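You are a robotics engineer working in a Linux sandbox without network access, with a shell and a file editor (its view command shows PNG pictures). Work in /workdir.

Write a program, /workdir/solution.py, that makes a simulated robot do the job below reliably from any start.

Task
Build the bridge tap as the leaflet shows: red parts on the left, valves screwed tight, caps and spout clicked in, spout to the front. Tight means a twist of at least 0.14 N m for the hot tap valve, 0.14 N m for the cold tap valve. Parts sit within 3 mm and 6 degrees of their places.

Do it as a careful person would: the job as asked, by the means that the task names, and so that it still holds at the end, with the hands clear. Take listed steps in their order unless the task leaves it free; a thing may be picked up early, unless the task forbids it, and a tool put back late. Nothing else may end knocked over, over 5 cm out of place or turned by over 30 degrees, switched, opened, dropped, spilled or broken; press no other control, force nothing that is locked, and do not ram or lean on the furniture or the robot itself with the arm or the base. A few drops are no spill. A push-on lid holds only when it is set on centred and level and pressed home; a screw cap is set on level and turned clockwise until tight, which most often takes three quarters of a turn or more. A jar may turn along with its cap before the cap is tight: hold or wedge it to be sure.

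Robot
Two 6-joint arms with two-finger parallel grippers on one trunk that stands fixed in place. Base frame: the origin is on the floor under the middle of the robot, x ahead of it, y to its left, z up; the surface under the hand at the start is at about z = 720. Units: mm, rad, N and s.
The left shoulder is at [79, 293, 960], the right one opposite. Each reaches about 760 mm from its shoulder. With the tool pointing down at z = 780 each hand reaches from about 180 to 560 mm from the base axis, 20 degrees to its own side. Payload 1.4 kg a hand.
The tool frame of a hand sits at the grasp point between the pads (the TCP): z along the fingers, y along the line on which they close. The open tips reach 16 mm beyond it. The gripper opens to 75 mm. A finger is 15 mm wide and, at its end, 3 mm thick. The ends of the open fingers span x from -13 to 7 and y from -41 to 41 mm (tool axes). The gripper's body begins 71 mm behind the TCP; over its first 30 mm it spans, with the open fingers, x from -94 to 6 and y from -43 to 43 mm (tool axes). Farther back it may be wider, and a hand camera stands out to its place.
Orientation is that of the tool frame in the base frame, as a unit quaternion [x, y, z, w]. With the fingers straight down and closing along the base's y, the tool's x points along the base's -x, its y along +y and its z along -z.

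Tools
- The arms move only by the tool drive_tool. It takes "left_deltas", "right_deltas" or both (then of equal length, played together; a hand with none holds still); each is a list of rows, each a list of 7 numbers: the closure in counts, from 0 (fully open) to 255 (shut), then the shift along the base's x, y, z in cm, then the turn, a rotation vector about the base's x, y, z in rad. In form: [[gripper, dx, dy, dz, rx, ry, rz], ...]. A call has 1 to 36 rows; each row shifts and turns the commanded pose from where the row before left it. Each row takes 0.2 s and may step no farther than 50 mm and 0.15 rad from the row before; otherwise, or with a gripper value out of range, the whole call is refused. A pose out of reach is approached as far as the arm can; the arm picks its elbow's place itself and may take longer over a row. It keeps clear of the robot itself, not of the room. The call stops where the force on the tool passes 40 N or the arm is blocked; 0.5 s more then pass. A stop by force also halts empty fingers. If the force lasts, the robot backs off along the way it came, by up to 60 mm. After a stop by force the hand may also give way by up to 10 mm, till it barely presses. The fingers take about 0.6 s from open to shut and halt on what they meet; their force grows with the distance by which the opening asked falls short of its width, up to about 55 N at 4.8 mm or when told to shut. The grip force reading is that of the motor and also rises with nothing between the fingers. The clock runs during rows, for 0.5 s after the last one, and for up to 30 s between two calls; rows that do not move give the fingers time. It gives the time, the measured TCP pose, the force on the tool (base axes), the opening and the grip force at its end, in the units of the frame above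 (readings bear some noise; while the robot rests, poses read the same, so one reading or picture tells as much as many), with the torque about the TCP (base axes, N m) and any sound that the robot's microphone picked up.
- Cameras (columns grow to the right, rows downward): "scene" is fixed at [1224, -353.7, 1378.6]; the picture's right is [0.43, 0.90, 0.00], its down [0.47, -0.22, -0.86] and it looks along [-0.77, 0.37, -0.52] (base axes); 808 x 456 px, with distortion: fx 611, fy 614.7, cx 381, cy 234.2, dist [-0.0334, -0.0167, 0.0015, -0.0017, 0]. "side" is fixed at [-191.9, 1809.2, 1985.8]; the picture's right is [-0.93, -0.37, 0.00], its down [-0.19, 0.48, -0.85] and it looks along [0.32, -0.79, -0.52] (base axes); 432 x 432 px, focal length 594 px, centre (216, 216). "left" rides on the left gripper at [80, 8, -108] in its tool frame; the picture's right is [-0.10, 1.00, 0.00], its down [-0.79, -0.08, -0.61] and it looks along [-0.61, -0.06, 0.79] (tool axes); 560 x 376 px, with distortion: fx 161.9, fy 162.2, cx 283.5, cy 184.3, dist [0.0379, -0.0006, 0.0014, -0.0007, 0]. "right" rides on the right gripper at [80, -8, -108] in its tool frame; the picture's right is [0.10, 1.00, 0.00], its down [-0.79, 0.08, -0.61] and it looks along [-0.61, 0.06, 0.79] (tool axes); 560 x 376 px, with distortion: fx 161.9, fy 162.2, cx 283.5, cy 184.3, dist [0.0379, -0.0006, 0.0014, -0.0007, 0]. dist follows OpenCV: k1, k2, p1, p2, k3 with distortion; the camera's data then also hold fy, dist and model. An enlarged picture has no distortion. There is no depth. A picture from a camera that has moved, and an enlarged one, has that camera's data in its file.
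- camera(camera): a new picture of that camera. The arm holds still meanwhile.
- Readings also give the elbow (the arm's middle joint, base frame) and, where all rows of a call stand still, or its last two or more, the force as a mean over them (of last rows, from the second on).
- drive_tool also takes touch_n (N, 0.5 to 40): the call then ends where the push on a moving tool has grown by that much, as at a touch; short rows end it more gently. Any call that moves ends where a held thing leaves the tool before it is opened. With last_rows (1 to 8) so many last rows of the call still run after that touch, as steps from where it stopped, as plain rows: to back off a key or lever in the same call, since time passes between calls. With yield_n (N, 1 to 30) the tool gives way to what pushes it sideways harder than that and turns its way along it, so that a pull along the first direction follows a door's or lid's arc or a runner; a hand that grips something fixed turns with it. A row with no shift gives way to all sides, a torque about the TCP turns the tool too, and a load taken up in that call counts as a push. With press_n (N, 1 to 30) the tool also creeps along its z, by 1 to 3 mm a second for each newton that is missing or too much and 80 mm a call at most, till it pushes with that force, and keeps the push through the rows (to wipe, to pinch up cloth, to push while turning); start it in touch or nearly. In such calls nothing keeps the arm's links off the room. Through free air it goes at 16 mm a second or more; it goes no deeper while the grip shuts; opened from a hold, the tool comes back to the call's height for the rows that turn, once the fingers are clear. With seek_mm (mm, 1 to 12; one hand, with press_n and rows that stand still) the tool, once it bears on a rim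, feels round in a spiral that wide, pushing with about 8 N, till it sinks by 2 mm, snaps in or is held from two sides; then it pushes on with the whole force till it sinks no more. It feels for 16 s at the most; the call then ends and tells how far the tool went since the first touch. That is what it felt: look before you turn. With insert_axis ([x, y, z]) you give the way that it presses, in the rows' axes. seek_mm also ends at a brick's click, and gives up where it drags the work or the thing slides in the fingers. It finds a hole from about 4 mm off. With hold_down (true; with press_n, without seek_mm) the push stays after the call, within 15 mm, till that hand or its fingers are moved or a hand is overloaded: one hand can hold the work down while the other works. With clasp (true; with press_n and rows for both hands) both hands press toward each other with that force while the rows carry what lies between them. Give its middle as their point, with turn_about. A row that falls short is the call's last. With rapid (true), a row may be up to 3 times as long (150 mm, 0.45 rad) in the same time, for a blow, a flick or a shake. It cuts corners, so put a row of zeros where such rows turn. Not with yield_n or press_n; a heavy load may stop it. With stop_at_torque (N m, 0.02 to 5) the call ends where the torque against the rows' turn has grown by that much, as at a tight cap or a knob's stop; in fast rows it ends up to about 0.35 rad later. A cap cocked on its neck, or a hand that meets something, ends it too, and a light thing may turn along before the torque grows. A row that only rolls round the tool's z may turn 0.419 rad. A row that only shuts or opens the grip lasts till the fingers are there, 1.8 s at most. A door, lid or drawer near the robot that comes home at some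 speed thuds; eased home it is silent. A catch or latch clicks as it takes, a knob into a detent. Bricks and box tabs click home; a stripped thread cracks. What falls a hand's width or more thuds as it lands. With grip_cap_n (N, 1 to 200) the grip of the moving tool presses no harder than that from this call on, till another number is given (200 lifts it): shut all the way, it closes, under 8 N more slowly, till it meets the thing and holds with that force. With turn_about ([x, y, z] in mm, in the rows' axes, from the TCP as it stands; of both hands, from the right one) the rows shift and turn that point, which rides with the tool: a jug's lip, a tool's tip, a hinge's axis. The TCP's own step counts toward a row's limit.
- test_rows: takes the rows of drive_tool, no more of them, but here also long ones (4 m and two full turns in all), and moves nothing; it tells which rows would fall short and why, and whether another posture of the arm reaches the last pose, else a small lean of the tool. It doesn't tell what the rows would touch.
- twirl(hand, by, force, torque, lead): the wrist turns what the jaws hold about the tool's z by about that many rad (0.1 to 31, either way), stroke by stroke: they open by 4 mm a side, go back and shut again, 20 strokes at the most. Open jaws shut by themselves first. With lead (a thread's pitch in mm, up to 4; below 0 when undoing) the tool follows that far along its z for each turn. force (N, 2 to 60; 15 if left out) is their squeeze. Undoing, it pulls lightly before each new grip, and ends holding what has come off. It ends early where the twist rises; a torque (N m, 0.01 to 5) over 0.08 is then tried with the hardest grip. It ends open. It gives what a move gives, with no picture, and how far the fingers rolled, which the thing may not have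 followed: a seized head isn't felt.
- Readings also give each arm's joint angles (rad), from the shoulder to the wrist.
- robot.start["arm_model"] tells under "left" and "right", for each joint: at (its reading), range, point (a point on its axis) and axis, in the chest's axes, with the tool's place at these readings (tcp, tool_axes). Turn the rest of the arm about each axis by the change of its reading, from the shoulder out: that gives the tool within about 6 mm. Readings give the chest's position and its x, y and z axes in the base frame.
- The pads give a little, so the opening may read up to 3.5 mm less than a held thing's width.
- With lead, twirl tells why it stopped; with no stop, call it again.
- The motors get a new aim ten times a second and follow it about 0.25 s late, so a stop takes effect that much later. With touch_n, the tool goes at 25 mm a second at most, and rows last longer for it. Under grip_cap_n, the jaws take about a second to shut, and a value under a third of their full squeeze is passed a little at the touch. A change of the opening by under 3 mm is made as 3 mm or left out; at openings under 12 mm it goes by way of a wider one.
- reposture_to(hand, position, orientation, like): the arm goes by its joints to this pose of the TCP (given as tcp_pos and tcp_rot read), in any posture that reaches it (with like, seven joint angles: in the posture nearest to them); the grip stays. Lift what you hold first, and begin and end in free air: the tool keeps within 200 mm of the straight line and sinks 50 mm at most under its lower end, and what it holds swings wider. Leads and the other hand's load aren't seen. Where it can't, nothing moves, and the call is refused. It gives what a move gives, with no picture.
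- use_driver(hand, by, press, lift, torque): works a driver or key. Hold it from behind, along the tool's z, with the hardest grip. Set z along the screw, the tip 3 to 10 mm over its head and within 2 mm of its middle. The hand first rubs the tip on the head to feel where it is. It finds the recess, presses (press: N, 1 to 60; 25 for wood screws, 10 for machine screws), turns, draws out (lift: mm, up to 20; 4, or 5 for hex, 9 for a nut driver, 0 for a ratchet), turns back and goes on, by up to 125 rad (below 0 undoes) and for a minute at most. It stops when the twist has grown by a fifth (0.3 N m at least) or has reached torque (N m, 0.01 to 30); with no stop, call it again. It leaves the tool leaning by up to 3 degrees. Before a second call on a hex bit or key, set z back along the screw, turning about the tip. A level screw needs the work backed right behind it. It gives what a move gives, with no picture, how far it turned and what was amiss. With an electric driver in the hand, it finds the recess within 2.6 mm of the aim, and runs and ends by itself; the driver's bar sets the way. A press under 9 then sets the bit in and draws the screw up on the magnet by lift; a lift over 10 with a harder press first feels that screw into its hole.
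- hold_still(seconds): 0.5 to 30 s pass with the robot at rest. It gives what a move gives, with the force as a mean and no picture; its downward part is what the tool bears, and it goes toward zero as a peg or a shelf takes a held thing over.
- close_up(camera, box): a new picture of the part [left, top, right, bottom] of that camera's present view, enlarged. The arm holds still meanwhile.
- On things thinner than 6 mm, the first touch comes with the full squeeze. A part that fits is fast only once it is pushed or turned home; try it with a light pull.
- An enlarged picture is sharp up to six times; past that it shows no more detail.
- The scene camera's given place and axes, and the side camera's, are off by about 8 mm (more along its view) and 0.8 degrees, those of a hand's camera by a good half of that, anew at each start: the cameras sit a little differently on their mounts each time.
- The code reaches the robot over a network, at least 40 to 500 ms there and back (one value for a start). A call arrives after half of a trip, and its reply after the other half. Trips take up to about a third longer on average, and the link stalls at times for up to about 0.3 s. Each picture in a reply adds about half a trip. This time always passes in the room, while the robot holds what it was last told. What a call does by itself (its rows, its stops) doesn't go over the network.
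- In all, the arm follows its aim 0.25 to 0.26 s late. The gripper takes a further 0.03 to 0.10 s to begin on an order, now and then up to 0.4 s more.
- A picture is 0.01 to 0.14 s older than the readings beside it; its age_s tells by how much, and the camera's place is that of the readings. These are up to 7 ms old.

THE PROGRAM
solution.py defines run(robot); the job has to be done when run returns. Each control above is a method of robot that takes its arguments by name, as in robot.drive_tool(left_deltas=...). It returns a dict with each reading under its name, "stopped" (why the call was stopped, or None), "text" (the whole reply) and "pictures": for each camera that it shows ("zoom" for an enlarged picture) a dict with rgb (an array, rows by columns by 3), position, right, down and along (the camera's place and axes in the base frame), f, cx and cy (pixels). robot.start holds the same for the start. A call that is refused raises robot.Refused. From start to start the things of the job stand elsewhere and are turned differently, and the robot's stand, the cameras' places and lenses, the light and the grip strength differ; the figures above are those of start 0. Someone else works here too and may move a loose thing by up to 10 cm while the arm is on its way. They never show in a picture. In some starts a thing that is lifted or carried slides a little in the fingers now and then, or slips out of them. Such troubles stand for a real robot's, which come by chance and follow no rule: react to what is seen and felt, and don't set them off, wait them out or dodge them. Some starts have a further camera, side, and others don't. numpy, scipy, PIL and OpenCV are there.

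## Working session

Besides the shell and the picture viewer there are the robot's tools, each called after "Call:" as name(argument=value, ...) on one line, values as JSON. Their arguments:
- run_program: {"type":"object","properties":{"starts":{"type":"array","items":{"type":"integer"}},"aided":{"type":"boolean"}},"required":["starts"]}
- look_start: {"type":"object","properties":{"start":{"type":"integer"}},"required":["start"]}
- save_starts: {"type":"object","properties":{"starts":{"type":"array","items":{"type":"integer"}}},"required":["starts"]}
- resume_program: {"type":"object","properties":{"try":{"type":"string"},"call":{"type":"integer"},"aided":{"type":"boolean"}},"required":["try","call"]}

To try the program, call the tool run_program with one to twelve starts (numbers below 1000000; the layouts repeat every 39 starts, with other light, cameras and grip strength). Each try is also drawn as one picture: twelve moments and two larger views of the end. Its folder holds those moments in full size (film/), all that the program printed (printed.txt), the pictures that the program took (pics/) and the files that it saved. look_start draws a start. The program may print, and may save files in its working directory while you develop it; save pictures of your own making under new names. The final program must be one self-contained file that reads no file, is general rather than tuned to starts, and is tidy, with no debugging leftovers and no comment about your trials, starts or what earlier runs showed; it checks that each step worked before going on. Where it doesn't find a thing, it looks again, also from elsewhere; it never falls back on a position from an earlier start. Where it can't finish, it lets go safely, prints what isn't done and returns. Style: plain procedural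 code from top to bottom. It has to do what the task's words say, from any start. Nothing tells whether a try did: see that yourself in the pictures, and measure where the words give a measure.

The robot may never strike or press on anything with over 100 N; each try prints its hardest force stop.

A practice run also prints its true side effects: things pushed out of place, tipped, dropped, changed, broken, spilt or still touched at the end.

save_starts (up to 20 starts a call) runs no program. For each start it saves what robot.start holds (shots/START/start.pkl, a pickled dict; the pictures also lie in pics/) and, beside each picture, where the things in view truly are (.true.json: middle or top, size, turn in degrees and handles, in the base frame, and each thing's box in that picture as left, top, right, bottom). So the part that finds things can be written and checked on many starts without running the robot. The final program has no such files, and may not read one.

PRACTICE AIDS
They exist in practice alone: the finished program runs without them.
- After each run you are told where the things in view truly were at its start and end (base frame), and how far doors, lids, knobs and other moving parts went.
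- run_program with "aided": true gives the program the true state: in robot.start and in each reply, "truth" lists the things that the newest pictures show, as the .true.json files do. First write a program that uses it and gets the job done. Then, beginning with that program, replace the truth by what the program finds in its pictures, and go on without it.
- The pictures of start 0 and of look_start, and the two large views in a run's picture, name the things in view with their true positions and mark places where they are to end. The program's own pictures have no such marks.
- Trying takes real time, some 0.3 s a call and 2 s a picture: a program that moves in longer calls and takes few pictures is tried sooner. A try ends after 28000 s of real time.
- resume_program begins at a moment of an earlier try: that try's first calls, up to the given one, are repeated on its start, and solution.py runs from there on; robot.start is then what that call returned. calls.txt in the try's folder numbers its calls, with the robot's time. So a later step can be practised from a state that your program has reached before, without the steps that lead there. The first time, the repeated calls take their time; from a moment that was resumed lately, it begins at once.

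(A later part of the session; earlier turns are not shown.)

```bash
cd /workdir/dev; cat p_fit.py p_arm.py
```

```text
from p_solid import *

# ---------------------------------------------------------------- fitting outlines to pictures

def make_view(picture):
    """A picture without distortion, with its camera pose and its maps of colour edges."""
    axes = np.array([picture['right'], picture['down'], picture['along']], float).T
    u, _, v = np.linalg.svd(axes)
    rgb = np.asarray(picture['rgb'], np.float32)
    tone = np.sqrt(cv2.GaussianBlur(rgb, (0, 0), .9) + 8) * 16
    r, g, b = cv2.split(tone)
    layers = cv2.merge([(r + g + b) * .25, (r + g) * .6 - b * 1.2, (r - g) * 1.1])
    dx, dy = cv2.Sobel(layers, -1, 1, 0, scale=.125), cv2.Sobel(layers, -1, 0, 1, scale=.125)
    xx, yy, xy = (dx * dx).sum(2), (dy * dy).sum(2), (dx * dy).sum(2)
    faint = max(1.0, 5 * float(np.percentile(xx + yy, 30)))
    return dict(T=pose(picture['position'], u @ v), f=float(picture['f']), rgb=rgb,
                c=np.array([picture['cx'], picture['cy']], float) - .5,
                edges=cv2.merge([xx - yy, 2 * xy, xx + yy]) / faint)


def sample(image, uv):
    flat = np.ascontiguousarray(uv.reshape(len(uv), -1, 2), np.float32)
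    return cv2.remap(image, flat, None, cv2.INTER_LINEAR).reshape(uv.shape[:-1] + image.shape[2:])


def across(view, T, points, tangents):
    """Pixels of outline points, and the picture's directions across the outline there."""
    uv = project(view, apply(T, points))[0]
    d = project(view, apply(T, points + .1 * tangents))[0] - uv
    d /= np.linalg.norm(d, axis=1)[:, None] + 1e-9
    return uv, np.c_[-d[:, 1], d[:, 0]]


def edges_near(view, uv, normal, reach):
    """Offsets and weights of the like-directed edges on a short line across each outline point."""
    steps = np.arange(-reach - 1, reach + 2)
    e = sample(view['edges'], uv[:, None] + normal[:, None] * steps[:, None])
    aligned = e[..., 0] * (normal[:, :1] ** 2 - normal[:, 1:] ** 2) + e[..., 1] * 2 * normal[:, :1] * normal[:, 1:]
    size = np.sqrt(np.maximum(aligned + e[..., 2], 0) / 2)
    a, b, c = size[:, :-2], size[:, 1:-1], size[:, 2:]
    peak = (b >= a) & (b > c)
    weight = np.clip(aligned / (e[..., 2] + 2), 0, 1)[:, 1:-1] ** 3 * peak
    return steps[1:-1] + .5 * (a - c) / np.where(peak, a - 2 * b + c, -1) * peak, weight


def pixel_rates(view, T, points, normal, pivot):
    """How fast outline points cross the picture as the thing shifts, and turns about the pivot."""
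    world = apply(T, points)
    c = apply(inv(view['T']), world)
    g = np.c_[normal, -(normal * c[:, :2]).sum(1) / c[:, 2]] * (view['f'] / c[:, 2:]) @ view['T'][:3, :3].T
    return np.c_[g, np.cross(world - pivot, g)]


def fit(solids, T, views, doubt, pivot=None, screens=(), reach=8, prior=None):
    """Moves a thing from pose T till its outline lies on the edges of the views. doubt is the spread of the prior
    pose (three shifts, three turns about the pivot). Gives the pose, the share of outline found and the spread left."""
    prior = T if prior is None else prior
    local = np.zeros(3) if pivot is None else pivot
    stiffness = np.diag(1 / np.square(doubt))
    share, info = 0.0, stiffness
    for width in [w for w in (reach, reach / 2) if w > 3] + [3, 2]:
        pivot, rates, offsets, weights = apply(T, local), [], [], []
        for view in views:
            points, tangents = outline(solids, T, view, screens)
            if len(points) > 8:
                uv, normal = across(view, T, points, tangents)
                offset, weight = edges_near(view, uv, normal, int(1.5 * width) + 1)
                rates.append(pixel_rates(view, T, points, normal, pivot))
                offsets.append(offset)
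                weights.append(weight)
        if not rates:
            return T, 0.0, np.array(doubt, float)
        rates, offsets, weights = map(np.concatenate, (rates, offsets, weights))
        off = np.r_[pivot - apply(prior, local), rotvec(T[:3, :3] @ prior[:3, :3].T)]
        step = np.zeros(6)
        for sigma in width * np.array([.6, .5, .42, .36, .3, .3]):
            miss = offsets - (rates @ step)[:, None]
            belief = weights * np.exp(-.5 * (miss / sigma) ** 2)
            total = belief.sum(1)
            trust = total / (total + .15) / (3 * sigma ** 2)
            info = rates.T @ (rates * trust[:, None]) + stiffness
            pull = rates.T @ (trust * (belief * miss).sum(1) / (total + 1e-9)) - stiffness @ (off + step)
            step += np.linalg.solve(info, pull)
        share = float((weights * np.exp(-.5 * (offsets - (rates @ step)[:, None]) ** 2)).max(1).mean())
        T = shifted(turned(T, step[3:], pivot), step[:3])
    return T, share, np.sqrt(np.diag(np.linalg.inv(info)))


def coarse_map(view, blur):
    if ('coarse', blur) not in view:
        e = view['edges']
        soft = e[..., :2] / (e[..., 2:] + 6 + cv2.GaussianBlur(e[..., 2], (0, 0), 2.5)[..., None])
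        view['coarse', blur] = cv2.GaussianBlur(soft, (0, 0), blur * .7)
    return view['coarse', blur]


def slide(solids, T, view, radius, pivot, screens=(), blur=2, keep=1):
    """The best places for a thing when it is slid across the view by up to radius (mm): (score, pose) each."""
    points, tangents = outline(solids, T, view, screens)
    if len(points) < 12:
        return []
    some = np.linspace(0, len(points) - 1, min(len(points), 220)).astype(int)
    uv, n = across(view, T, points[some], tangents[some])
    scale = view['f'] / project(view, apply(T, pivot))[1]
    half = int(radius * scale / blur) + 1
    edge = half * blur
    field = coarse_map(view, blur)
    padded = cv2.copyMakeBorder(field, edge, edge + 1, edge, edge + 1, cv2.BORDER_CONSTANT)
    score = np.zeros((2 * half + 1, 2 * half + 1, 2), np.float32)
    wanted = np.c_[n[:, 0] ** 2 - n[:, 1] ** 2, 2 * n[:, 0] * n[:, 1]].astype(np.float32)
    for (u, v), w in zip(np.round(uv).astype(int), wanted):
        score += padded[v:v + 2 * edge + 1:blur, u:u + 2 * edge + 1:blur] * w
    score = score.sum(2) / len(uv)
    v, u = np.nonzero(score >= cv2.dilate(score, np.ones((5, 5), np.uint8)))
    best = np.argsort(-score[v, u])[:keep]
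    return [(float(score[v[k], u[k]]), shifted(T, view['T'][:3, :2] @ [u[k] - half, v[k] - half] * blur / scale))
            for k in best]
from p_fit import *

# ---------------------------------------------------------------- the arms

# Joints: yaw, shoulder, elbow, wrist pitch, wrist yaw, roll. At zero the upper arm stands up and the tool points down.
LINKS = np.array([[20, 0, 0], [0, 0, 264], [245, 0, 60], [0, 0, -74], [0, 0, 0], [-44, 0, -166.3]])
AXES = np.array([Z, Y, Y, Y, X, Z])
LOWEST = np.array([-2.58, -1.53, -1.53, -3.10, -1.53, -2.05])
HIGHEST = np.array([2.58, 2.05, 1.48, -.035, 1.53, 2.05])
ZERO = np.array([0, 0, 1, 1, 1, 0]) * np.pi / 2
SIGNS = dict(left=np.array([-1, 1, 1, 1, 1, 1]), right=np.array([1, 1, 1, 1, -1, -1]))
FRICTION = np.array([.009, .0035, .012, .012, .0145, .0135])  # by how much a sliding joint trails its command
LEVERAGE = np.array([0, 5.5e-5, 1.3e-5, 7e-5, 0, 0])  # and how much more for each mm that the hand stands out from it
DROOP = np.array([.0008, .003, .003, .001, -.001, .0008])
STIFFNESS = np.array([80, 80, 80, 10, 10, 10]) * 1000.0
FLIP = np.diag([-1., 1, -1])

ARMS = {}
WORLD = dict(clicked=False, stopped=None)


def forward(arm, q):
    """The tool's pose for these joints, and how its point and turn change with each."""
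    R, p, points, axes = np.eye(3), arm['hub'], [], []
    for angle, axis, link in zip(q, AXES, LINKS):
        points.append(p)
        axes.append(R @ axis)
        R = R @ rot(axis * angle)
        p = p + R @ link
    return pose(p, R @ FLIP), np.c_[np.cross(axes, p - np.array(points)), axes].T


def inverse(arm, T):
    """The joints for one pose or many; not a number where the arm is too short."""
    R = T[..., :3, :3] @ FLIP
    w = T[..., :3, 3] - R @ LINKS[5] - arm['hub']
    yaw = np.arctan2(w[..., 1], w[..., 0])
    c, s = np.cos(yaw)[..., None], np.sin(yaw)[..., None]
    ahead, aside = c * R[..., 0, :] + s * R[..., 1, :], c * R[..., 1, :] - s * R[..., 0, :]
    pitch = wrap(np.arctan2(ahead[..., 2], R[..., 2, 2]) + 1) - 1
    r = np.hypot(w[..., 0], w[..., 1]) - LINKS[0, 0] - LINKS[3, 2] * np.sin(pitch)
    z = w[..., 2] - LINKS[3, 2] * np.cos(pitch)
    upper, fore = LINKS[1, 2], np.linalg.norm(LINKS[2])
    with np.errstate(invalid='ignore'):
        bend = np.arccos((r * r + z * z - upper ** 2 - fore ** 2) / (2 * upper * fore))
    shoulder = np.arctan2(r, z) - np.arctan2(fore * np.sin(bend), upper + fore * np.cos(bend))
    elbow = bend - np.arctan2(LINKS[2, 0], LINKS[2, 2])
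    return np.stack([yaw, shoulder, elbow, pitch - shoulder - elbow, -np.arcsin(np.clip(aside[..., 2], -1, 1)),
                     np.arctan2(aside[..., 0], aside[..., 1])], -1)


def take_readings(reply):
    for hand, arm in ARMS.items():
        q = (np.array(reply[hand + '_joint angles'])[[0, 1, 3, 4, 5, 6]] - ZERO) * SIGNS[hand]
        T, J = forward(arm, q)
        arm['q'] = q + np.linalg.pinv(J[:3]) @ (reply[hand + '_tcp_pos'] - T[:3, 3])
        arm['gap'] = reply[hand + '_finger_gap']
        arm['force'] = np.r_[reply[hand + '_contact_force'], reply[hand + '_torque']]
    WORLD['reply'] = reply
    return reply


def set_up_arms(robot):
    WORLD['robot'] = robot
    chest = np.array(robot.start['chest position'], float)
    for hand, y in (('left', 300), ('right', -300)):
        ARMS[hand] = dict(hand=hand, hub=chest.round() + [60, y, 0], grip=0, slack=np.zeros((2, 6)), load=None)
    take_readings(robot.start)
    for arm in ARMS.values():
        arm['aim'] = forward(arm, arm['q'])[0]


def send(arm, aims, **options):
    """Plays commanded joint sets, one a row (more rows where a step is too long). Tells whether all were played."""
    rows, last = [], arm['aim']
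    for q in aims:
        T = forward(arm, np.clip(q, LOWEST + .005, HIGHEST - .005))[0]
        shift, turn = T[:3, 3] - last[:3, 3], rotvec(T[:3, :3] @ last[:3, :3].T)
        count = int(max(np.linalg.norm(shift) / 49, np.linalg.norm(turn) / .147)) + 1
        rows += [[arm['grip']] + (np.r_[shift / 10, turn] / count).tolist()] * count
        last = T
    arm['aim'] = last
    for part in np.array_split(rows, (len(rows) + 35) // 36):
        part = [[int(row[0])] + row[1:].tolist() for row in part]
        reply = take_readings(WORLD['robot'].drive_tool(**{arm['hand'] + '_deltas': part}, **options))
        WORLD['stopped'] = reply['stopped']
        WORLD['clicked'] |= 'click' in reply['text']
        if reply['stopped']:
            regain(arm)
            return False
    return True


def regain(arm):
    """After a stop, gives the arm a known command again."""
    T = forward(arm, np.clip(at_rest(arm, arm['q']), LOWEST + .005, HIGHEST - .005))[0]
    try:
        reply = take_readings(WORLD['robot'].reposture_to(
            hand=arm['hand'], position=T[:3, 3].tolist(), orientation=Rotation.from_matrix(T[:3, :3]).as_quat().tolist(),
            like=list(WORLD['reply'][arm['hand'] + '_joint angles'])))
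        arm['aim'] = forward(arm, arm['q'])[0] if reply['stopped'] else T
    except WORLD['robot'].Refused:
        arm['aim'] = forward(arm, arm['q'])[0]


def command(arm, q, side=0, push=np.zeros(6)):
    """What to command so that the joints come to q, each sliding to the given side (0: at rest) against its friction,
    while the tool bears its load and puts a force and torque (N, N mm) on the work."""
    T, J = forward(arm, q)
    load = np.zeros(6)
    if arm['load']:
        weight, centre = arm['load']
        load = weight * J.T @ np.r_[Z, np.cross(T[:3, :3] @ centre, Z)] / STIFFNESS
    levers = J.T @ np.r_[Z, np.cross(T[:3, :3] @ [-44, 0, -110], Z)]
    band = FRICTION + LEVERAGE * np.abs(levers) + .06 * np.abs(load) + (arm['slack'][0] - arm['slack'][1]) / 2
    return q - DROOP + arm['slack'].mean(0) + side * band + load + J.T @ push / STIFFNESS


def at_rest(arm, q):
    """The command that leaves the joints at q. Under a load it lets friction bear a share, to stay near the tool."""
    lead = np.linalg.norm((forward(arm, command(arm, q))[0] - forward(arm, q)[0])[:3, 3])
    return command(arm, q, np.clip((lead - 35) / 30, 0, .75) * np.array([0, 1, .4, .5, 0, 0]))


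def follow(arm, path, learn=True, push=np.zeros(6), **options):
    """Takes the joints through a path, and learns their friction from where they end."""
    side, last, aims = np.zeros(6), arm['q'], []
    for q in path:
        side = np.clip(side + (q - last) / .0012, -1, 1)
        aims.append(command(arm, q, side, push))
        last = q
    before = arm['q']  # dev
    done = send(arm, aims + aims[-1:] * 2 + [at_rest(arm, last)], **options)
    trace(arm, before, last, side, aims[-1], learn, len(aims))  # dev
    if done and learn:
        miss = np.clip(last - arm['q'], -.012, .012) * .2
        arm['slack'] = np.clip(arm['slack'] + miss * np.array([side > .99, side < -.99]), -.012, .012)
    return done


def eased(count):
    t = np.arange(1, count + 1) / count
    return t * t * (3 - 2 * t)
```

```bash
cd /workdir/dev; cat p_parts.py p_see.py
```

```text
from p_solid import *

# ---------------------------------------------------------------- the kit, each part upright on its own origin

TABLE, BOARD = -48, -30  # heights under the deck's top
PAD = np.array([0, 0, 9.])  # the point between the finger pads that grips


def make_deck():
    solids = [box(-54.3, 54.3, -139.3, 139.3, -29.3, -.4)]
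    for y in (-90, 90):
        solids.append(lathe([(9.9, 0, 1), (9.9, 30.5, 0), (7, 34, 1), (5.4, 34, 1), (5.4, 10, 0), (0, 10, 0)], (0, y, 0)))
        solids.append(lathe([(6.4, -1, 0), (6.4, .1, 1), (0, .1, 0)], (-42, y, 0)))
    return solids


def make_body():
    pillar = [(10.9, 20, 0), (10.9, 0, 1), (16.7, 0, 1), (16.7, 4, 1), (15, 7.3, 0), (15, 25.4, 0), (17.5, 32, 0),
              (17.5, 48.4, 0), (16, 55, 0), (16, 56, 1), (16, 63, 1), (18, 65.7, 1), (18, 70, 1), (10.2, 70, 1),
              (10.2, 50, 0), (0, 50, 0)]
    boss = [(0, 26, 0), (12.5, 26, 0), (15.75, 32.2, 0), (15.75, 73.7, 0), (17.4, 75, 1), (17.4, 78, 1), (12.6, 78, 1),
            (12.6, 50, 0), (0, 50, 0)]
    return [lathe([(9.65, -75, 0), (9.65, 75, 0)], (0, 0, 40.2), Y), lathe(boss), lathe(pillar, 90 * Y), lathe(pillar, -90 * Y)]


def make_valve():
    nut = [(13.34 * np.cos(a), 13.34 * np.sin(a), z) for a in np.arange(6) * np.pi / 3 for z in (0, 12)]
    return [hull(nut), lathe([(0, -20, 0), (8.5, -20, 1), (9.7, -18.5, 0), (9.7, 0, 0)]),
            lathe([(10.4, 12, 0), (10.4, 12.5, 1), (7.7, 12.5, 1), (7.7, 19.9, 1), (4.1, 19.9, 1), (4.1, 46.1, 0),
                   (3, 48, 1), (0, 48, 0)])]


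def make_handle():
    spoke = [(3.9, 11.3, 0), (3.2, 19.9, 0)] + [(5.5 * np.cos(a), 25.5 + 5.5 * np.sin(a), 0) for a in (-.5, 0, .5, 1, 1.57)]
    hub = lathe([(4.6, 0, 1), (11.3, 0, 1), (11.3, 13.75, 1), (10, 16, 1), (4.6, 16, 1), (4.6, 0, 1)])
    return [hub] + [lathe(spoke, 8.15 * Z, way) for way in (X, Y, -X, -Y)]


def make_spout():
    stem = [(0, 0, 0), (9.3, 0, 1), (9.8, 2.9, 0), (9.8, 23.5, 1), (14, 23.5, 1), (14, 29.7, 0), (11, 37.7, 1),
            (9.7, 37.7, 1), (9.7, 143.5, 0)]
    outlet = [(0, 110.9, 0), (11.25, 110.9, 1), (11.25, 126.1, 1), (9.7, 128.4, 0), (9.7, 143.5, 0)]
    bend = [np.array([60 * np.cos(a) - 60, 0, 143.5 + 60 * np.sin(a)]) for a in np.linspace(0, np.pi, 13)]
    return [lathe(stem), lathe(outlet, -120 * X)] + [lathe([(9.7, 0, 0), (9.7, np.linalg.norm(b - a), 0)], a, b - a)
                                                     for a, b in zip(bend, bend[1:])]


def make_kind(solids, weight, order, entry, clear, catch, grips, offset=0):
    """weight: in N. order: into how many like positions the part turns (0: round). entry, clear: at what height over its seat it
    first bears, and is free to move aside. grips: width, pad height, range of the tool's lean (degrees) and cost."""
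    count = order if order in (1, 4) else 24
    turns = [spin(a) for a in np.arange(count) * 2 * np.pi / count]
    sides = np.arange(24) * np.pi / 12 if order == 1 else [offset]
    holds = [(tool_pose(height * Z, side, np.radians(degrees)) @ pose(-PAD), width, cost)
             for width, height, first, last, cost in grips for degrees in np.arange(first, last + 1, 7.5) for side in sides]
    points = skin(solids, 9)
    return dict(solids=solids, weight=weight, order=order, entry=entry, clear=clear, catch=catch, turns=np.array(turns), skin=points,
                tip=points[:, 2].min() * Z, middle=(points.min(0) + points.max(0)) / 2, holds=np.array([h[0] for h in holds]),
                widths=np.array([h[1] for h in holds]), costs=np.array([h[2] for h in holds], float))


KINDS = dict(
    flange=make_kind([lathe([(10.9, 0, 1), (27, 0, 1), (27, 7.85, 1), (22, 10.1, 0), (16, 12, 0), (10.9, 12, 1),
                             (10.9, 0, 1)])], .5, 0, 34, 34, 3.5, [(54, 11.3, -45, 67.5, 0), (54, 1, 112.5, 225, 0)]),
    body=make_kind(make_body(), 5.7, 1, 22, 22, 3, [(35, 63, -67.5, 157.5, 0)]),
    valve=make_kind(make_valve(), .7, 6, 20, 20, 1.7, [(8.2, 33, -60, 300, 0)]),
    shroud=make_kind([lathe([(14.2, 0, 1), (18.5, 0, 1), (18.5, 12.4, 0), (16.9, 17, 0), (12.2, 24, 1), (8.4, 24, 1),
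                             (8.4, 14, 1), (14.2, 14, 1), (14.2, 0, 1)])], .3, 0, 12, 48, 1.4,
                     [(37, 11.8, -45, 67.5, 0), (37, 6, 75, 105, 0), (37, 3, 112.5, 225, 0), (37, 6, 232.5, 307.5, 0)]),
    handle=make_kind(make_handle(), .4, 4, 24, 24, 1.6, [(22.6, 16, -45, 67.5, 0), (22.6, .3, 112.5, 225, 0)], np.pi / 4),
    cap=make_kind([lathe([(0, 0, 0), (11, 0, 1), (11, 9.1, 0), (9.1, 10.3, 0), (8.8, 10.3, 1), (5.4, 11.6, 0),
                          (0, 12.2, 0)])], .1, 0, 8, 8, 1.4,
                  [(22, 11.3, -45, 67.5, 0), (22, 5, 75, 105, 0), (22, 1, 112.5, 225, 0), (22, 5, 232.5, 307.5, 0)]),
    bush=make_kind([lathe([(10.2, 0, 1), (11, 0, 1), (12.6, 1.5, 0), (12.6, 26, 1), (16, 26, 1), (16, 35, 1),
                           (10.2, 35, 1), (10.2, 0, 1)])], .3, 0, 26, 26, 1.6,
                   [(32, 37, -45, 67.5, 0), (32, 30.5, 75, 105, 0), (25.2, 10, 112.5, 225, 0), (32, 30.5, 232.5, 307.5, 0)]),
    spout=make_kind(make_spout(), 2.5, 1, 23.5, 23.5, 1.3, [(19.4, 105, 45, 135, 0), (19.4, 105, 225, 315, 1)]))
DECK = make_deck()


def make_fingers(gap):
    solids = []
    for side in (1, -1):
        tip = [(6.1, 0, 16), (6.1, 2.8, 16), (6.5, 0, 15.6), (6.5, 2.8, 15.6), (-5.7, 0, 16), (-5.7, 2.8, 16)]
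        knee = [(6.5, .7, -11.1), (6.5, 7.6, -11.1), (-29, .7, -11.1), (-29, 4.6, -11.1)]
        root = [(6.5, 2.3, -40), (6.5, 19.7, -40), (-53.7, 2.8, -40), (-53.7, 13.7, -40)]
        for corners in (tip + knee, knee + root):
            s = hull((np.array(corners) + Y * gap / 2) * [1, side, 1], lined=False)
            outer = (s['start'][:, 2] != s['end'][:, 2]) | (s['start'][:, 2] > 10)
            solids.append(dict(s, start=s['start'][outer], end=s['end'][outer], faces=s['faces'][outer]))
    return solids


def make_gripper(gap):
    solids = make_fingers(gap) + [box(-94, 6, -43, 43, -90, -71, False),
                                  lathe([(0, -195, 0), (30, -195, 0), (30, -90, 0), (0, -90, 0)], -44 * X, seen=False)]
    for side in (1, -1):
        corners = [(x, side * (gap / 2 + y), z) for y in (2, 25) for x, z in ((6.5, -40), (-54, -40), (6.5, -71), (-94, -71))]
        solids.append(hull(corners, False))
    return solids


def make_feelers():
    """Points over the hand: place in the tool's frame, share of the opening that shifts it, room that it needs."""
    rows = []
    for side in (1, -1):
        for z, thick, room in ((15.6, 2.8, 1), (8, 4.2, 1.5), (0, 5.6, 2.5), (-11, 7.6, 3), (-25, 13.5, 4), (-40, 20, 5),
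                               (-55, 25, 6), (-71, 25, 6)):
            far = -5.7 - .857 * (16 - z) if z > -50 else -94 + 1.2 * (z + 71)
            for x in np.linspace(6.2, far, 2 + int((6 - far) / 30)):
                rows += [(x, side * y, z, side / 2, room) for y in (0, thick)]
    rows += [(x, y, z, 0, 6) for x in (6, -44, -94) for y in (-43, -14, 14, 43) for z in (-71, -90)]
    rows += [(-44, 0, z, 0, 38) for z in (-120, -160, -195)] + [(x, 0, -120, 0, 12) for x in (5, 30, 55)]
    rows += [(88 - .61 * a + .79 * b, y, -118 + .79 * a + .61 * b, 0, 4)
             for a in (-12, 12) for b in (-12, 12) for y in (-20, -7, 7, 20)]
    return np.array(rows, float)


FEELERS = make_feelers()
from p_arm import *
from p_parts import *

# ---------------------------------------------------------------- where the hands truly are

POSTURE = np.array([0, .3, 0, -1, 0, 0])
ARM_DOUBT = np.r_[np.full(6, .03), np.full(6, .006), 6, 6, 6, .012, .012, .012, 2, 2, 2]


def set_up_cameras(robot):
    for hand, arm in ARMS.items():
        picture = robot.start['pictures'][hand]
        arm['optics'] = {key: picture[key] for key in ('f', 'fy', 'cx', 'cy', 'dist')}
        arm['size'] = np.array(picture['rgb'].shape[1::-1], float)
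        arm['mount'] = inv(forward(arm, arm['q'])[0]) @ make_view(picture)['T']
        arm.update(lens=arm['mount'], errors=np.zeros(21), sightings=[], part=None)


def lens_on_wrist(arm, errors):
    return arm['mount'] @ pose(errors[12:15], rot(errors[15:18]))


def camera_pose(arm, q, errors):
    """errors: the joints' offsets and scales, the camera's shift and turn on its mount, the shift of the arm's foot."""
    T = forward(arm, q + errors[:6] + errors[6:12] * (q - POSTURE))[0]
    return shifted(T, errors[18:]) @ lens_on_wrist(arm, errors)


def tool(arm, q=None):
    return camera_pose(arm, arm['q'] if q is None else q, arm['errors']) @ inv(arm['lens'])


def joints(arm, T):
    """The joint readings at which the tool truly has the pose (or poses) T."""
    e = arm['errors']
    q = inverse(arm, pose(-e[18:]) @ T @ (arm['lens'] @ inv(lens_on_wrist(arm, e))))
    return (q - e[:6] + e[6:12] * POSTURE) / (1 + e[6:12])


def calibrate():
    """Finds the errors of both arms, and the level deck's place, that best explain all sightings of the deck."""
    def deck(x):
        return pose(x[42:45], rot(Z * x[45]))

    def misses(x):
        found = []
        for arm, errors in zip(ARMS.values(), x[:42].reshape(2, 21)):
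            found.append(errors / ARM_DOUBT)
            for q, seen in arm['sightings']:
                D = inv(deck(x)) @ camera_pose(arm, q, errors) @ seen
                found.append(np.r_[D[:3, 3] / .7, rotvec(D[:3, :3]) / .003])
        return np.concatenate(found)

    x = np.r_[ARMS['left']['errors'], ARMS['right']['errors'], WORLD['deck'][:3, 3], heading(WORLD['deck'][:3, 0])]
    scale = np.r_[ARM_DOUBT, ARM_DOUBT, 5, 5, 5, .01]
    for loss in ('linear', 'cauchy'):
        x = least_squares(misses, x, x_scale=scale, loss=loss, f_scale=2.5, max_nfev=6).x
    ARMS['left']['errors'], ARMS['right']['errors'], WORLD['deck'] = x[:21], x[21:42], deck(x)
    log('calibrated', [len(a['sightings']) for a in ARMS.values()], 'rms', np.sqrt(np.mean(misses(x) ** 2)), 'deck', x[42:])  # dev


# ---------------------------------------------------------------- pictures

def pixels(arm, camera, points):
    c = apply(inv(camera), points)
    o = arm['optics']
    x = c[..., :2] / np.maximum(c[..., 2:], 20)
    r2 = np.minimum((x * x).sum(-1, keepdims=True), 6)
    return x * (1 + o['dist'][0] * r2 + o['dist'][1] * r2 * r2) * [o['f'], o['fy']] + [o['cx'], o['cy']]


def look(arm, points, margin=8):
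    """An enlarged picture from the hand's camera that takes in these points, and margin (mm) round them."""
    camera = camera_pose(arm, arm['q'], arm['errors'])
    uv = np.clip(pixels(arm, camera, points), 0, arm['size'])
    extra = margin * arm['optics']['f'] / np.linalg.norm(np.mean(points, 0) - camera[:3, 3])
    size = arm['size'] * np.clip(((np.ptp(uv, axis=0) + 2 * extra) / arm['size']).max(), .17, 1)
    corner = np.clip((uv.min(0) + uv.max(0) - size) / 2, 0, arm['size'] - size)
    reply = WORLD['robot'].close_up(camera=arm['hand'], box=[int(v) for v in np.r_[corner, corner + size]])
    view = make_view(reply['pictures']['zoom'])
    view.update(T=camera, q=arm['q'], tool=tool(arm), hand=moved(make_gripper(arm['gap']), tool(arm), False))
    return view


def seek(solids, T, views, doubt, pivot, screens=(), radius=8, twists=()):
    """Fits a thing that is near pose T, also from other places across the first view and under the given twists."""
    starts = [T]
    for twist in [np.zeros(3), *twists]:
        found = slide(solids, turned(T, twist, apply(T, pivot)), views[0], radius, pivot, screens, 3, 1 if len(twists) else 2)
        starts += [S for _, S in found]
    fits = [fit(solids, S, views, doubt, pivot, screens, 10) for S in starts]
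    best = max(range(len(fits)), key=lambda k: fits[k][1] + .02 * (k == 0))
    return fits[best][:2]


def sight_fingers(arm):
    """Finds how the camera truly sits behind the open fingers."""
    fingers = make_fingers(arm['gap'])
    view = look(arm, apply(tool(arm), [(6, -46, 16), (6, 46, 16), (-15, -46, -15), (-15, 46, -15)]), 6)
    view['T'] = arm['mount']
    nearer = [shifted(np.eye(4), arm['mount'][:3, 2] * d) for d in (-8, 0, 8)]
    T, share = max((seek(fingers, S, [view], [8, 8, 8, .006, .002, .006], PAD, radius=18) for S in nearer), key=lambda f: f[1])
    show(view, [(fingers, T)], 'fingers %.2f %s' % (share, T[:3, 3].round(1)))  # dev
    if share > arm.get('lens_share', .4):
        arm['lens'], arm['lens_share'] = inv(T) @ arm['mount'], share
    return share > .62


def sight_deck(arm, radius):
    """One more sighting of the bare deck for the calibration."""
    D = WORLD['deck']
    view = look(arm, apply(D, [(x, y, z) for x in (-55, 55) for y in (-140, 140) for z in (-30, 20)]), radius)
    twists = [view['T'][:3, 2] * a for a in (-.07, -.035, .035, .07)] if radius > 20 else []
    T, share = seek(DECK, D, [view], [12, 12, 12, .05, .05, .05], np.zeros(3), view['hand'], radius, twists)
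    T, share, _ = fit(DECK, T, [view], [12, 12, 12, .05, .05, .05], screens=view['hand'])
    show(view, [(DECK, T)], 'deck %.2f %s' % (share, (T - D)[:3, 3].round(1)))  # dev
    if share > .45:
        arm['sightings'].append((view['q'], inv(view['T']) @ T))
    return share > .45
```

```bash
cd /workdir/dev; cat p_plan.py
```

```text
from p_see import *

# ---------------------------------------------------------------- room for the hand

SAFE_LOW = LOWEST + [.1, .1, .58, .1, .12, .12]
SAFE_HIGH = HIGHEST - [.1, .1, .1, .08, .12, .12]
FRAME = [box(-60, 130, -400, 400, 810, 885, False)] + [box(10, 115, y - 55, y + 55, 885, 1010, False) for y in (-300, 300)]
BENCH = [box(-900, 900, -1200, 1200, TABLE - 60, TABLE, False), box(-185, 145, -400, 400, TABLE - 20, BOARD, False),
         box(-66, 66, -151, 151, BOARD - 10, BOARD + 10, False),
         hull([(x + (z + 48) * .2, y, z) for x in (175, 400) for y in (-700, 700) for z in (-48, 260)], False)]
FIXED = len(FRAME) + len(BENCH) + 1


def placed(part):
    return moved(part['kind']['solids'], part['T'])


def surroundings(*but):
    """All that a hand must keep off, but for the given parts and those that are held."""
    solids = FRAME + moved(BENCH + DECK, WORLD['deck']) + WORLD['rests']
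    for part in WORLD['parts']:
        if part['T'] is not None and not any(part is other for other in but + tuple(a['part'] for a in ARMS.values())):
            solids = solids + placed(part)
    return solids


def feelers(gap):
    return FEELERS[:, :3] + np.outer(FEELERS[:, 3] * gap, Y)


def room(poses, gaps, solids):
    """For tool poses: how much more room than needed the finger tips have, and the rest of the hand."""
    spare = np.empty((len(poses), len(FEELERS)))
    for k in range(0, len(poses), 150):
        T = poses[k:k + 150]
        points = apply(T, FEELERS[:, :3]) + (FEELERS[:, 3] * gaps[k:k + 150, None])[..., None] * T[:, None, :3, 1]
        spare[k:k + 150] = distance(solids, points, 52) - FEELERS[:, 4]
    tips = FEELERS[:, 2] > -5
    return spare[:, tips].min(1), spare[:, ~tips].min(1)


def comfort(q):
    """How well the arm likes these joints: minus infinity near a limit or out of reach."""
    margin = np.minimum(q - SAFE_LOW, SAFE_HIGH - q)
    score = -8 * np.maximum(0, .25 - margin).sum(-1) - 3 * q[..., 4] ** 2 - .5 * q[..., 5] ** 2
    score -= 25 * np.maximum(0, -.72 - q[..., 2])
    return np.where((margin > 0).all(-1), score, -np.inf)


def opening(width):
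    return np.minimum(width + 17, 75)


def back_off(T, name):
    """The way in which the hand leaves a part, and by which it comes."""
    return unit(-T[:3, 2] + .3 * Z) if name == 'spout' and abs(T[2, 2]) < .5 else Z


def rate_holds(part, T, rise, solids, allowed=None, hands=('left', 'right')):
    """Rates each way of holding a part at pose T, for a hand that also goes straight up from there by rise.
    Gives for each hand the score of each hold, and the tool's pose."""
    kind = part['kind']
    poses = (T @ kind['turns'])[None] @ kind['holds'][:, None]
    solids = solids + moved(kind['solids'], T)
    rated = {}
    for hand in hands:
        arm = ARMS[hand]
        score = np.minimum(comfort(joints(arm, poses)), comfort(joints(arm, shifted(poses, rise * Z)))) - kind['costs'][:, None]
        score -= .6 * kind['weight'] * np.hypot(poses[..., 0, 2], poses[..., 1, 2])
        if allowed is not None:
            score[~np.isfinite(allowed[hand])] = -np.inf
        spare = np.full(score.shape, 10.)
        for height in (0, .3 * rise, rise):
            k = np.nonzero(np.isfinite(score))
            if len(k[0]):
                tips, rest = room(shifted(poses[k], height * Z), opening(kind['widths'][k[0]]) + 3, solids)
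                spare[k] = np.minimum(spare[k], rest)
                score[k] = np.where((tips > 0) & (rest > 0), score[k], -np.inf)
        k = np.nonzero(np.isfinite(score))
        if len(k[0]):
            eyes, aim = apply(shifted(poses[k], .8 * rise * Z), arm['lens'][:3, 3]), apply(poses[k], PAD)
            lines = eyes[:, None] + np.linspace(.1, .75, 8)[:, None] * (aim - eyes)[:, None]
            score[k] -= .5 * (10 - np.maximum(0, distance(solids[:-len(kind['solids'])], lines, 10).min(1)))
        score += 6 * np.sqrt(np.maximum(spare, 0) / 10)
        best = score.argmax(1)
        rated[hand] = score.max(1), poses[np.arange(len(best)), best]
    return {hand: r[0] for hand, r in rated.items()}, {hand: r[1] for hand, r in rated.items()}


def best_hold(first, second):
    """The hand and hold that do best at both ends of a move, with their score."""
    score, hand, k = max((s.max(), hand, int(s.argmax())) for hand, s in
                         ((hand, (first[hand] + second[hand]) / 4 + np.minimum(first[hand], second[hand]) / 2) for hand in first))
    return score, hand, k


# ---------------------------------------------------------------- moves

JOINT_STEP = np.array([.075, .075, .09, .13, .14, .16])


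def glide(arm, goal, pace=14, learn=True):
    """Takes the tool along a straight line, by pace (mm) a row on average."""
    start = tool(arm)
    length = np.linalg.norm((goal - start)[:3, 3]) + 200 * np.linalg.norm(rotvec(goal[:3, :3] @ start[:3, :3].T))
    path = joints(arm, np.array([between(start, goal, t) for t in eased(int(length / pace) + 2)]))
    return np.isfinite(path).all() and follow(arm, path, learn)


def steer(arm, goal, within=(1.2, 1.5, .025, .025), point=PAD, along=Z, tries=8):
    """Corrects the tool till a point of it is within bounds (sideways, height, tilt, turn), by as few joints as will
    do, the wrist first. Sideways is measured across the direction along."""
    weigh = np.diag(1 / np.array(within)[[0, 0, 1, 2, 2, 3]])
    weigh[:2, 2] = -along[:2] / along[2] / within[0]
    for attempt in range(tries + 1):
        T = tool(arm)
        miss = weigh @ np.r_[apply(goal, point) - apply(T, point), rotvec(goal[:3, :3] @ T[:3, :3].T)]
        if np.abs(np.r_[np.hypot(*miss[:2]), miss[2:]]).max() < 1 or attempt == tries:
            log('steer', attempt, miss)  # dev
            return attempt < tries
        J = weigh @ rates(arm, point)
        for used in ([3, 4, 5], [0, 3, 4, 5], [1, 3, 4, 5], [0, 1, 3, 4, 5], [0, 1, 2, 3, 4, 5]):
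            step = np.zeros(6)
            step[used] = np.linalg.solve(J[:, used].T @ J[:, used] + 100 * np.eye(len(used)), J[:, used].T @ miss)
            if np.abs(miss - J @ step).max() < .6:
                break
        step *= min(1, .06 / np.abs(step).max())
        follow(arm, [arm['q'] + step * t for t in eased(1 + int(np.abs(step).max() / .02))])


def rates(arm, point):
    """How a point of the tool, and its turn, change with each joint."""
    T = tool(arm)
    steps = [tool(arm, arm['q'] + step) for step in np.eye(6) * 1e-4]
    return np.array([np.r_[apply(S, point) - apply(T, point), rotvec(S[:3, :3] @ T[:3, :3].T)] for S in steps]).T * 1e4


def raised(arm, T, height):
    """Joints for a pose lifted to a height, drawn toward the arm as far as its reach asks."""
    inward = unit((arm['hub'] - T[:3, 3]) * [1, 1, 0])
    lift = max(0, height - T[2, 3])
    for share, pull in [(1, d) for d in range(0, 121, 15)] + [(.6, 0), (.6, 30), (.3, 0), (.3, 15)]:
        q = joints(arm, shifted(T, share * lift * Z + pull * inward))
        if ((q > LOWEST + [.05, .05, .45, .05, .05, .05]) & (q < HIGHEST - .05)).all():
            return q
    return joints(arm, T)


def route(stations, haste):
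    """Rows of joints that run through these stations without a halt, slowly at both ends."""
    stations = np.array(stations)
    marks = np.r_[0, np.cumsum((np.abs(np.diff(stations, axis=0)) / JOINT_STEP).max(1) / haste + 1e-6)]
    at = eased(int(marks[-1] * 1.15) + 3) * marks[-1]
    return np.array([np.interp(at, marks, column) for column in stations.T]).T


def travel(arm, goal):
    """Takes the hand, and what it holds, to a pose by the lowest way that keeps well clear of everything."""
    start, end = tool(arm), joints(arm, goal)
    other = ARMS['left' if arm['hand'] == 'right' else 'right']
    solids = surroundings() + moved(make_gripper(other['gap']), tool(other))
    points, needs = feelers(arm['gap']), FEELERS[:, 4]
    if arm['part']:
        carried = apply(arm['held'], arm['part']['kind']['skin'])
        points, needs = np.r_[points, carried], np.r_[needs, np.ones(len(carried))]
    best = None
    for height in WORLD['deck'][2, 3] + np.array([0, 60, 100, 140, 180, 230, 290, 360]):
        path = route([arm['q'], raised(arm, start, height), raised(arm, goal, height), end], .7 if arm['part'] else 1)
        poses = np.array([tool(arm, q) for pair in zip((np.r_[[arm['q']], path[:-1]] + path) / 2, path) for q in pair])
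        spare = (distance(solids, apply(poses, points), 65) - needs).min(1)
        away = [np.linalg.norm((poses - T)[:, :2, 3], axis=1) for T in (start, goal)]
        wanted = np.minimum(22, np.minimum(min(spare[0], 22) - 2 + away[0] * .4, min(spare[-1], 22) - 2 + away[1] * .4))
        if best is None or (spare - wanted).min() > best[0] + 1:
            best = (spare - wanted).min(), path
        if best[0] >= 0:
            break
    log('travel', arm['hand'], goal[:3, 3], 'rows', len(best[1]), 'spare', best[0])  # dev
    return follow(arm, best[1])


def park(arm):
    side = np.sign(arm['hub'][1])
    goal = tool_pose([270, side * 470, WORLD['deck'][2, 3] + 220], side * .65, .25)
    if np.linalg.norm((tool(arm) - goal)[:3, 3]) > 40:
        travel(arm, goal)


def take_turn(hand):
    """Gives the arm that is to work next, with the other out of its way."""
    park(ARMS['left' if hand == 'right' else 'right'])
    return ARMS[hand]


def set_gap(arm, gap):
    """Opens the fingers to a gap; 0 shuts them with all their force."""
    arm['grip'] = int(np.clip(255 * (1 - gap / 75), 0, 255))
    send(arm, [at_rest(arm, arm['q'])] * 2)
```

```bash
cd /workdir/dev; cat p_hold.py
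```

```text
from p_plan import *

# ---------------------------------------------------------------- picking up

RISE = 50


def is_level(T):
    return abs(T[2, 2]) > .9988


def sight_part(arm, part, radius=10):
    """Looks at a loose part from where the hand is, and corrects its pose. Tells whether it is there."""
    kind, T = part['kind'], part['T']
    view = look(arm, apply(T, kind['skin']), radius + 4)
    tilt = .006 if is_level(T) else .08
    twists = [T[:3, 2] * a * (3 if kind['order'] == 6 else 1) for a in (-.12, .12)] if kind['order'] else []
    screens = view['hand'] + surroundings(part)[FIXED:]
    T, share = seek(kind['solids'], T, [view], [5, 5, 4, tilt, tilt, .1], kind['middle'], screens, radius, twists)
    show(view, [(kind['solids'], T)], '%s %.2f %s' % (part['name'], share, apply(T, kind['middle']) - apply(part['T'], kind['middle'])))  # dev
    if share > .42:
        part['T'] = T
    return share > .42


def holding(arm):
    return abs(arm['gap'] - arm['width'] + 1) < 4.5


def pick(arm, part, goal, width):
    """Takes a part with the tool at about this pose, and lifts it. Tells whether the hand has it."""
    grasp = inv(part['T']) @ goal
    arm['grip'] = int(255 * (1 - opening(width) / 75))
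    travel(arm, shifted(goal, RISE * Z))
    if not sight_part(arm, part):
        return False
    goal = part['T'] @ grasp
    glide(arm, shifted(goal, 22 * Z))
    steer(arm, shifted(goal, 22 * Z), (2, 4, .025, .04))
    glide(arm, shifted(goal, Z), 6, learn=False)
    steer(arm, goal, (1.2, 1.3, .025, .04))
    held = inv(tool(arm)) @ part['T']
    set_gap(arm, 0)
    arm['width'] = width
    log('gripped', part['name'], arm['gap'], width)  # dev
    if holding(arm):
        arm['part'], arm['held'] = part, shifted(held, -Y * apply(held, apply(grasp, PAD))[1])
        arm['load'] = part['kind']['weight'], apply(held, part['kind']['middle'])
    else:
        set_gap(arm, opening(width))
    glide(arm, shifted(tool(arm), RISE * Z), 8, learn=False)
    if arm['part'] and not holding(arm):
        arm['part'] = arm['load'] = None
    return arm['part'] is not None


def sight_held(arm, view, screens, doubt):
    """Corrects the pose of the part in the hand. Gives the share of its outline that was found."""
    kind, held = arm['part']['kind'], arm['held']
    back = inv(view['tool'])
    own, screens = dict(view, T=back @ view['T']), moved(view['hand'] + screens, back)
    pivot = apply(inv(held), PAD)
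    held, share, _ = fit(kind['solids'], held, [own], doubt, pivot, screens, 12)
    if share < .5:
        other, better = seek(kind['solids'], held, [own], [3, 1, 3, .03, .15, .03], pivot, screens, 12,
                             [Y * a for a in (-.45, -.3, -.15, .15, .3, .45)])
        if better > share + .06:
            held, share = other, better
    arm['held'] = held
    return share


def let_go(arm, way=Z, by=RISE):
    """Opens the fingers and draws the hand back."""
    part = arm['part']
    part['T'] = tool(arm) @ arm['held']
    arm['part'] = arm['load'] = None
    send(arm, [at_rest(arm, arm['q'])])
    set_gap(arm, opening(arm['width']))
    glide(arm, shifted(tool(arm), by * way), 8, learn=False)


# ---------------------------------------------------------------- putting in place

def seat_of(part):
    return (part['base']['T'] if part['base'] else WORLD['deck']) @ part['seat']


def nearest_like(kind, seat, T):
    """Of the poses that come to the same as the seat, the one nearest to T."""
    own = inv(seat) @ T
    angle = heading((rot(swing(own[:3, 2], Z)) @ own[:3, :3])[:, 0])
    return seat @ spin(angle - wrap(angle, 2 * np.pi / kind['order']) if kind['order'] in (1, 4) else angle)


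def sight_seat(arm, part, seat, doubt):
    """One picture of the held part and the work under it. Corrects the part's pose in the hand; gives the seat's."""
    kind, back = part['kind'], inv(seat_of(part))
    near = kind['skin'][kind['skin'][:, 2] < 72]
    view = look(arm, np.r_[apply(tool(arm) @ arm['held'], near), apply(shifted(seat, -12 * Z), near)], 6)
    under = [p for p in WORLD['parts'] if p['seated'] and (p is part['base'] or p['base'] is part['base'])]
    work = moved([s for p in under for s in placed(p)] + ([] if part['base'] else moved(DECK, WORLD['deck'])), back)
    held = sight_held(arm, view, moved(work, seat), [1.5, .5, 1.5, .015, .03, .015])
    screens = view['hand'] + moved(kind['solids'], view['tool'] @ arm['held']) + surroundings(*under)[FIXED:]
    T, share = seek(work, seat, [view], [doubt] * 3 + [.004] * 3, np.zeros(3), screens, 2 * doubt)
    show(view, [(work, T), (kind['solids'], view['tool'] @ arm['held'])], 'seat %.2f %s held %.2f %s' % (share, (T - seat)[:3, 3].round(1), held, arm['held'][:3, 3].round(1)))  # dev
    return T


def sinking(arm, point):
    """The way that a point of the tool goes, for each mm down, when the shoulder alone gives way."""
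    way = rates(arm, point)[:3, 1]
    return way / -way[2]


def line_up(arm, part, seat):
    """Brings the held part just over where it enters, guided by pictures. Gives the seat as last seen."""
    kind = part['kind']
    turn = .006 if part['name'] == 'body' else .03 if kind['order'] in (1, 4) else .2
    hover = 6 + .6 * kind['weight']
    for attempt in range(10):
        seat = sight_seat(arm, part, seat, 1.5 if attempt else 4)
        now = tool(arm) @ arm['held']
        entry = shifted(nearest_like(kind, seat, now), kind['entry'] * seat[:3, 2])
        tip = apply(arm['held'], kind['tip'])
        way = sinking(arm, tip)
        off = apply(now, kind['tip']) - apply(entry, kind['tip'])
        aside, askew = np.linalg.norm(off + way * off[2]), np.abs(rotvec(entry[:3, :3] @ now[:3, :3].T))
        log('line up', attempt, 'off', off + way * off[2], off[2], 'tilt', rotvec(entry[:3, :3] @ now[:3, :3].T) * 57.3)  # dev
        if aside < kind['catch'] * (.3 + .03 * attempt) and off[2] < hover + 5 and (askew < [.03, .03, 1.5 * turn]).all():
            break
        goal = shifted(entry, -hover * way) @ inv(arm['held'])
        if off[2] < 0 and aside > kind['catch']:
            glide(arm, shifted(tool(arm), (10 - off[2]) * Z), 6, learn=False)
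        elif off[2] > hover + 7:
            steer(arm, shifted(goal, (off[2] - hover) * Z), (1.5, 5, .025, 2 * turn), tip)
            glide(arm, goal, 6)
        steer(arm, goal, (kind['catch'] * .25, 3.5, .022, turn), tip, way)
    return seat


def height_over(arm, seat):
    return apply(inv(seat) @ tool(arm) @ arm['held'], np.zeros(3))[2]


def sink(arm, seat, height, extra=0, circle=0):
    """Lets the shoulder alone take the held part down to a height over its seat, aiming lower by extra (mm).
    With circle (mm) the wrist then takes it round in a widening spiral."""
    J = rates(arm, apply(arm['held'], arm['part']['kind']['tip']))[:3]
    shoulder = np.eye(6)[1] * (height_over(arm, seat) - height + extra) / -J[2, 1]
    side = np.array([0, 1, 0, .3, 0, 0])
    aims = [command(arm, arm['q'] + shoulder * t, side) for t in (.3, .6, 1, 1)]
    for t in np.linspace(0, 1, 30) if circle else ():
        way = np.array([np.cos(6 * np.pi * t), np.sin(6 * np.pi * t)])
        wrist, side[3:5] = np.zeros(6), np.clip(2 * np.linalg.solve(J[:2, 3:5], way) * np.linalg.norm(J[:2, 3:5], axis=0), -1, 1)
        wrist[3:5] = np.linalg.solve(J[:2, 3:5], circle * (.3 + .7 * t) * way)
        aims.append(command(arm, arm['q'] + shoulder + wrist, side))
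    send(arm, aims)
    log('sink', height, extra, circle, apply(inv(seat) @ tool(arm) @ arm['held'], np.zeros(3)))  # dev
    return height_over(arm, seat)


def enter(arm, part, seat):
    """Lowers the part into its seat's mouth. Tells whether it went in."""
    entry = part['kind']['entry']
    depth = min(5, entry - 3)
    return any(sink(arm, seat, entry - depth, extra, circle) < entry - depth + 1.2
               for extra, circle in ((2, 0), (5, 1.2), (7, 2.2), (9, 3.5)))


def lower(arm, part, seat, rest=0):
    """Takes the entered part down to rest (mm) over its seat. Gives how far over the seat it stays."""
    now = tool(arm) @ arm['held']
    goal = shifted(nearest_like(part['kind'], seat, now), (rest + 2) * Z) @ inv(arm['held'])
    if height_over(arm, seat) > rest + 7:
        glide(arm, goal, 3.5, learn=False)
        log('lower', (inv(seat) @ tool(arm) @ arm['held'])[:3, 3], arm['force'][:3])  # dev
    for extra, circle in ((4, 0), (8, 0), (8, 1.5), (12, 2.5)):
        if sink(arm, seat, rest, extra, circle) < rest + 1:
            break
    return height_over(arm, seat)


def insert(arm, part, goal, rest=0):
    """Carries the held part over its seat and lowers it in. goal is about where the tool ends."""
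    kind = part['kind']
    travel(arm, shifted(goal, (kind['clear'] + 18) * Z))
    seat = seat_of(part)
    for attempt in range(3):
        if not holding(arm):
            return False
        seat = part['seen'] = line_up(arm, part, seat)
        if enter(arm, part, seat) and lower(arm, part, seat, rest) < rest + 2.5:
            return True
        glide(arm, shifted(tool(arm), (kind['entry'] + 9 - height_over(arm, seat)) * Z), 5, learn=False)
    return False
```

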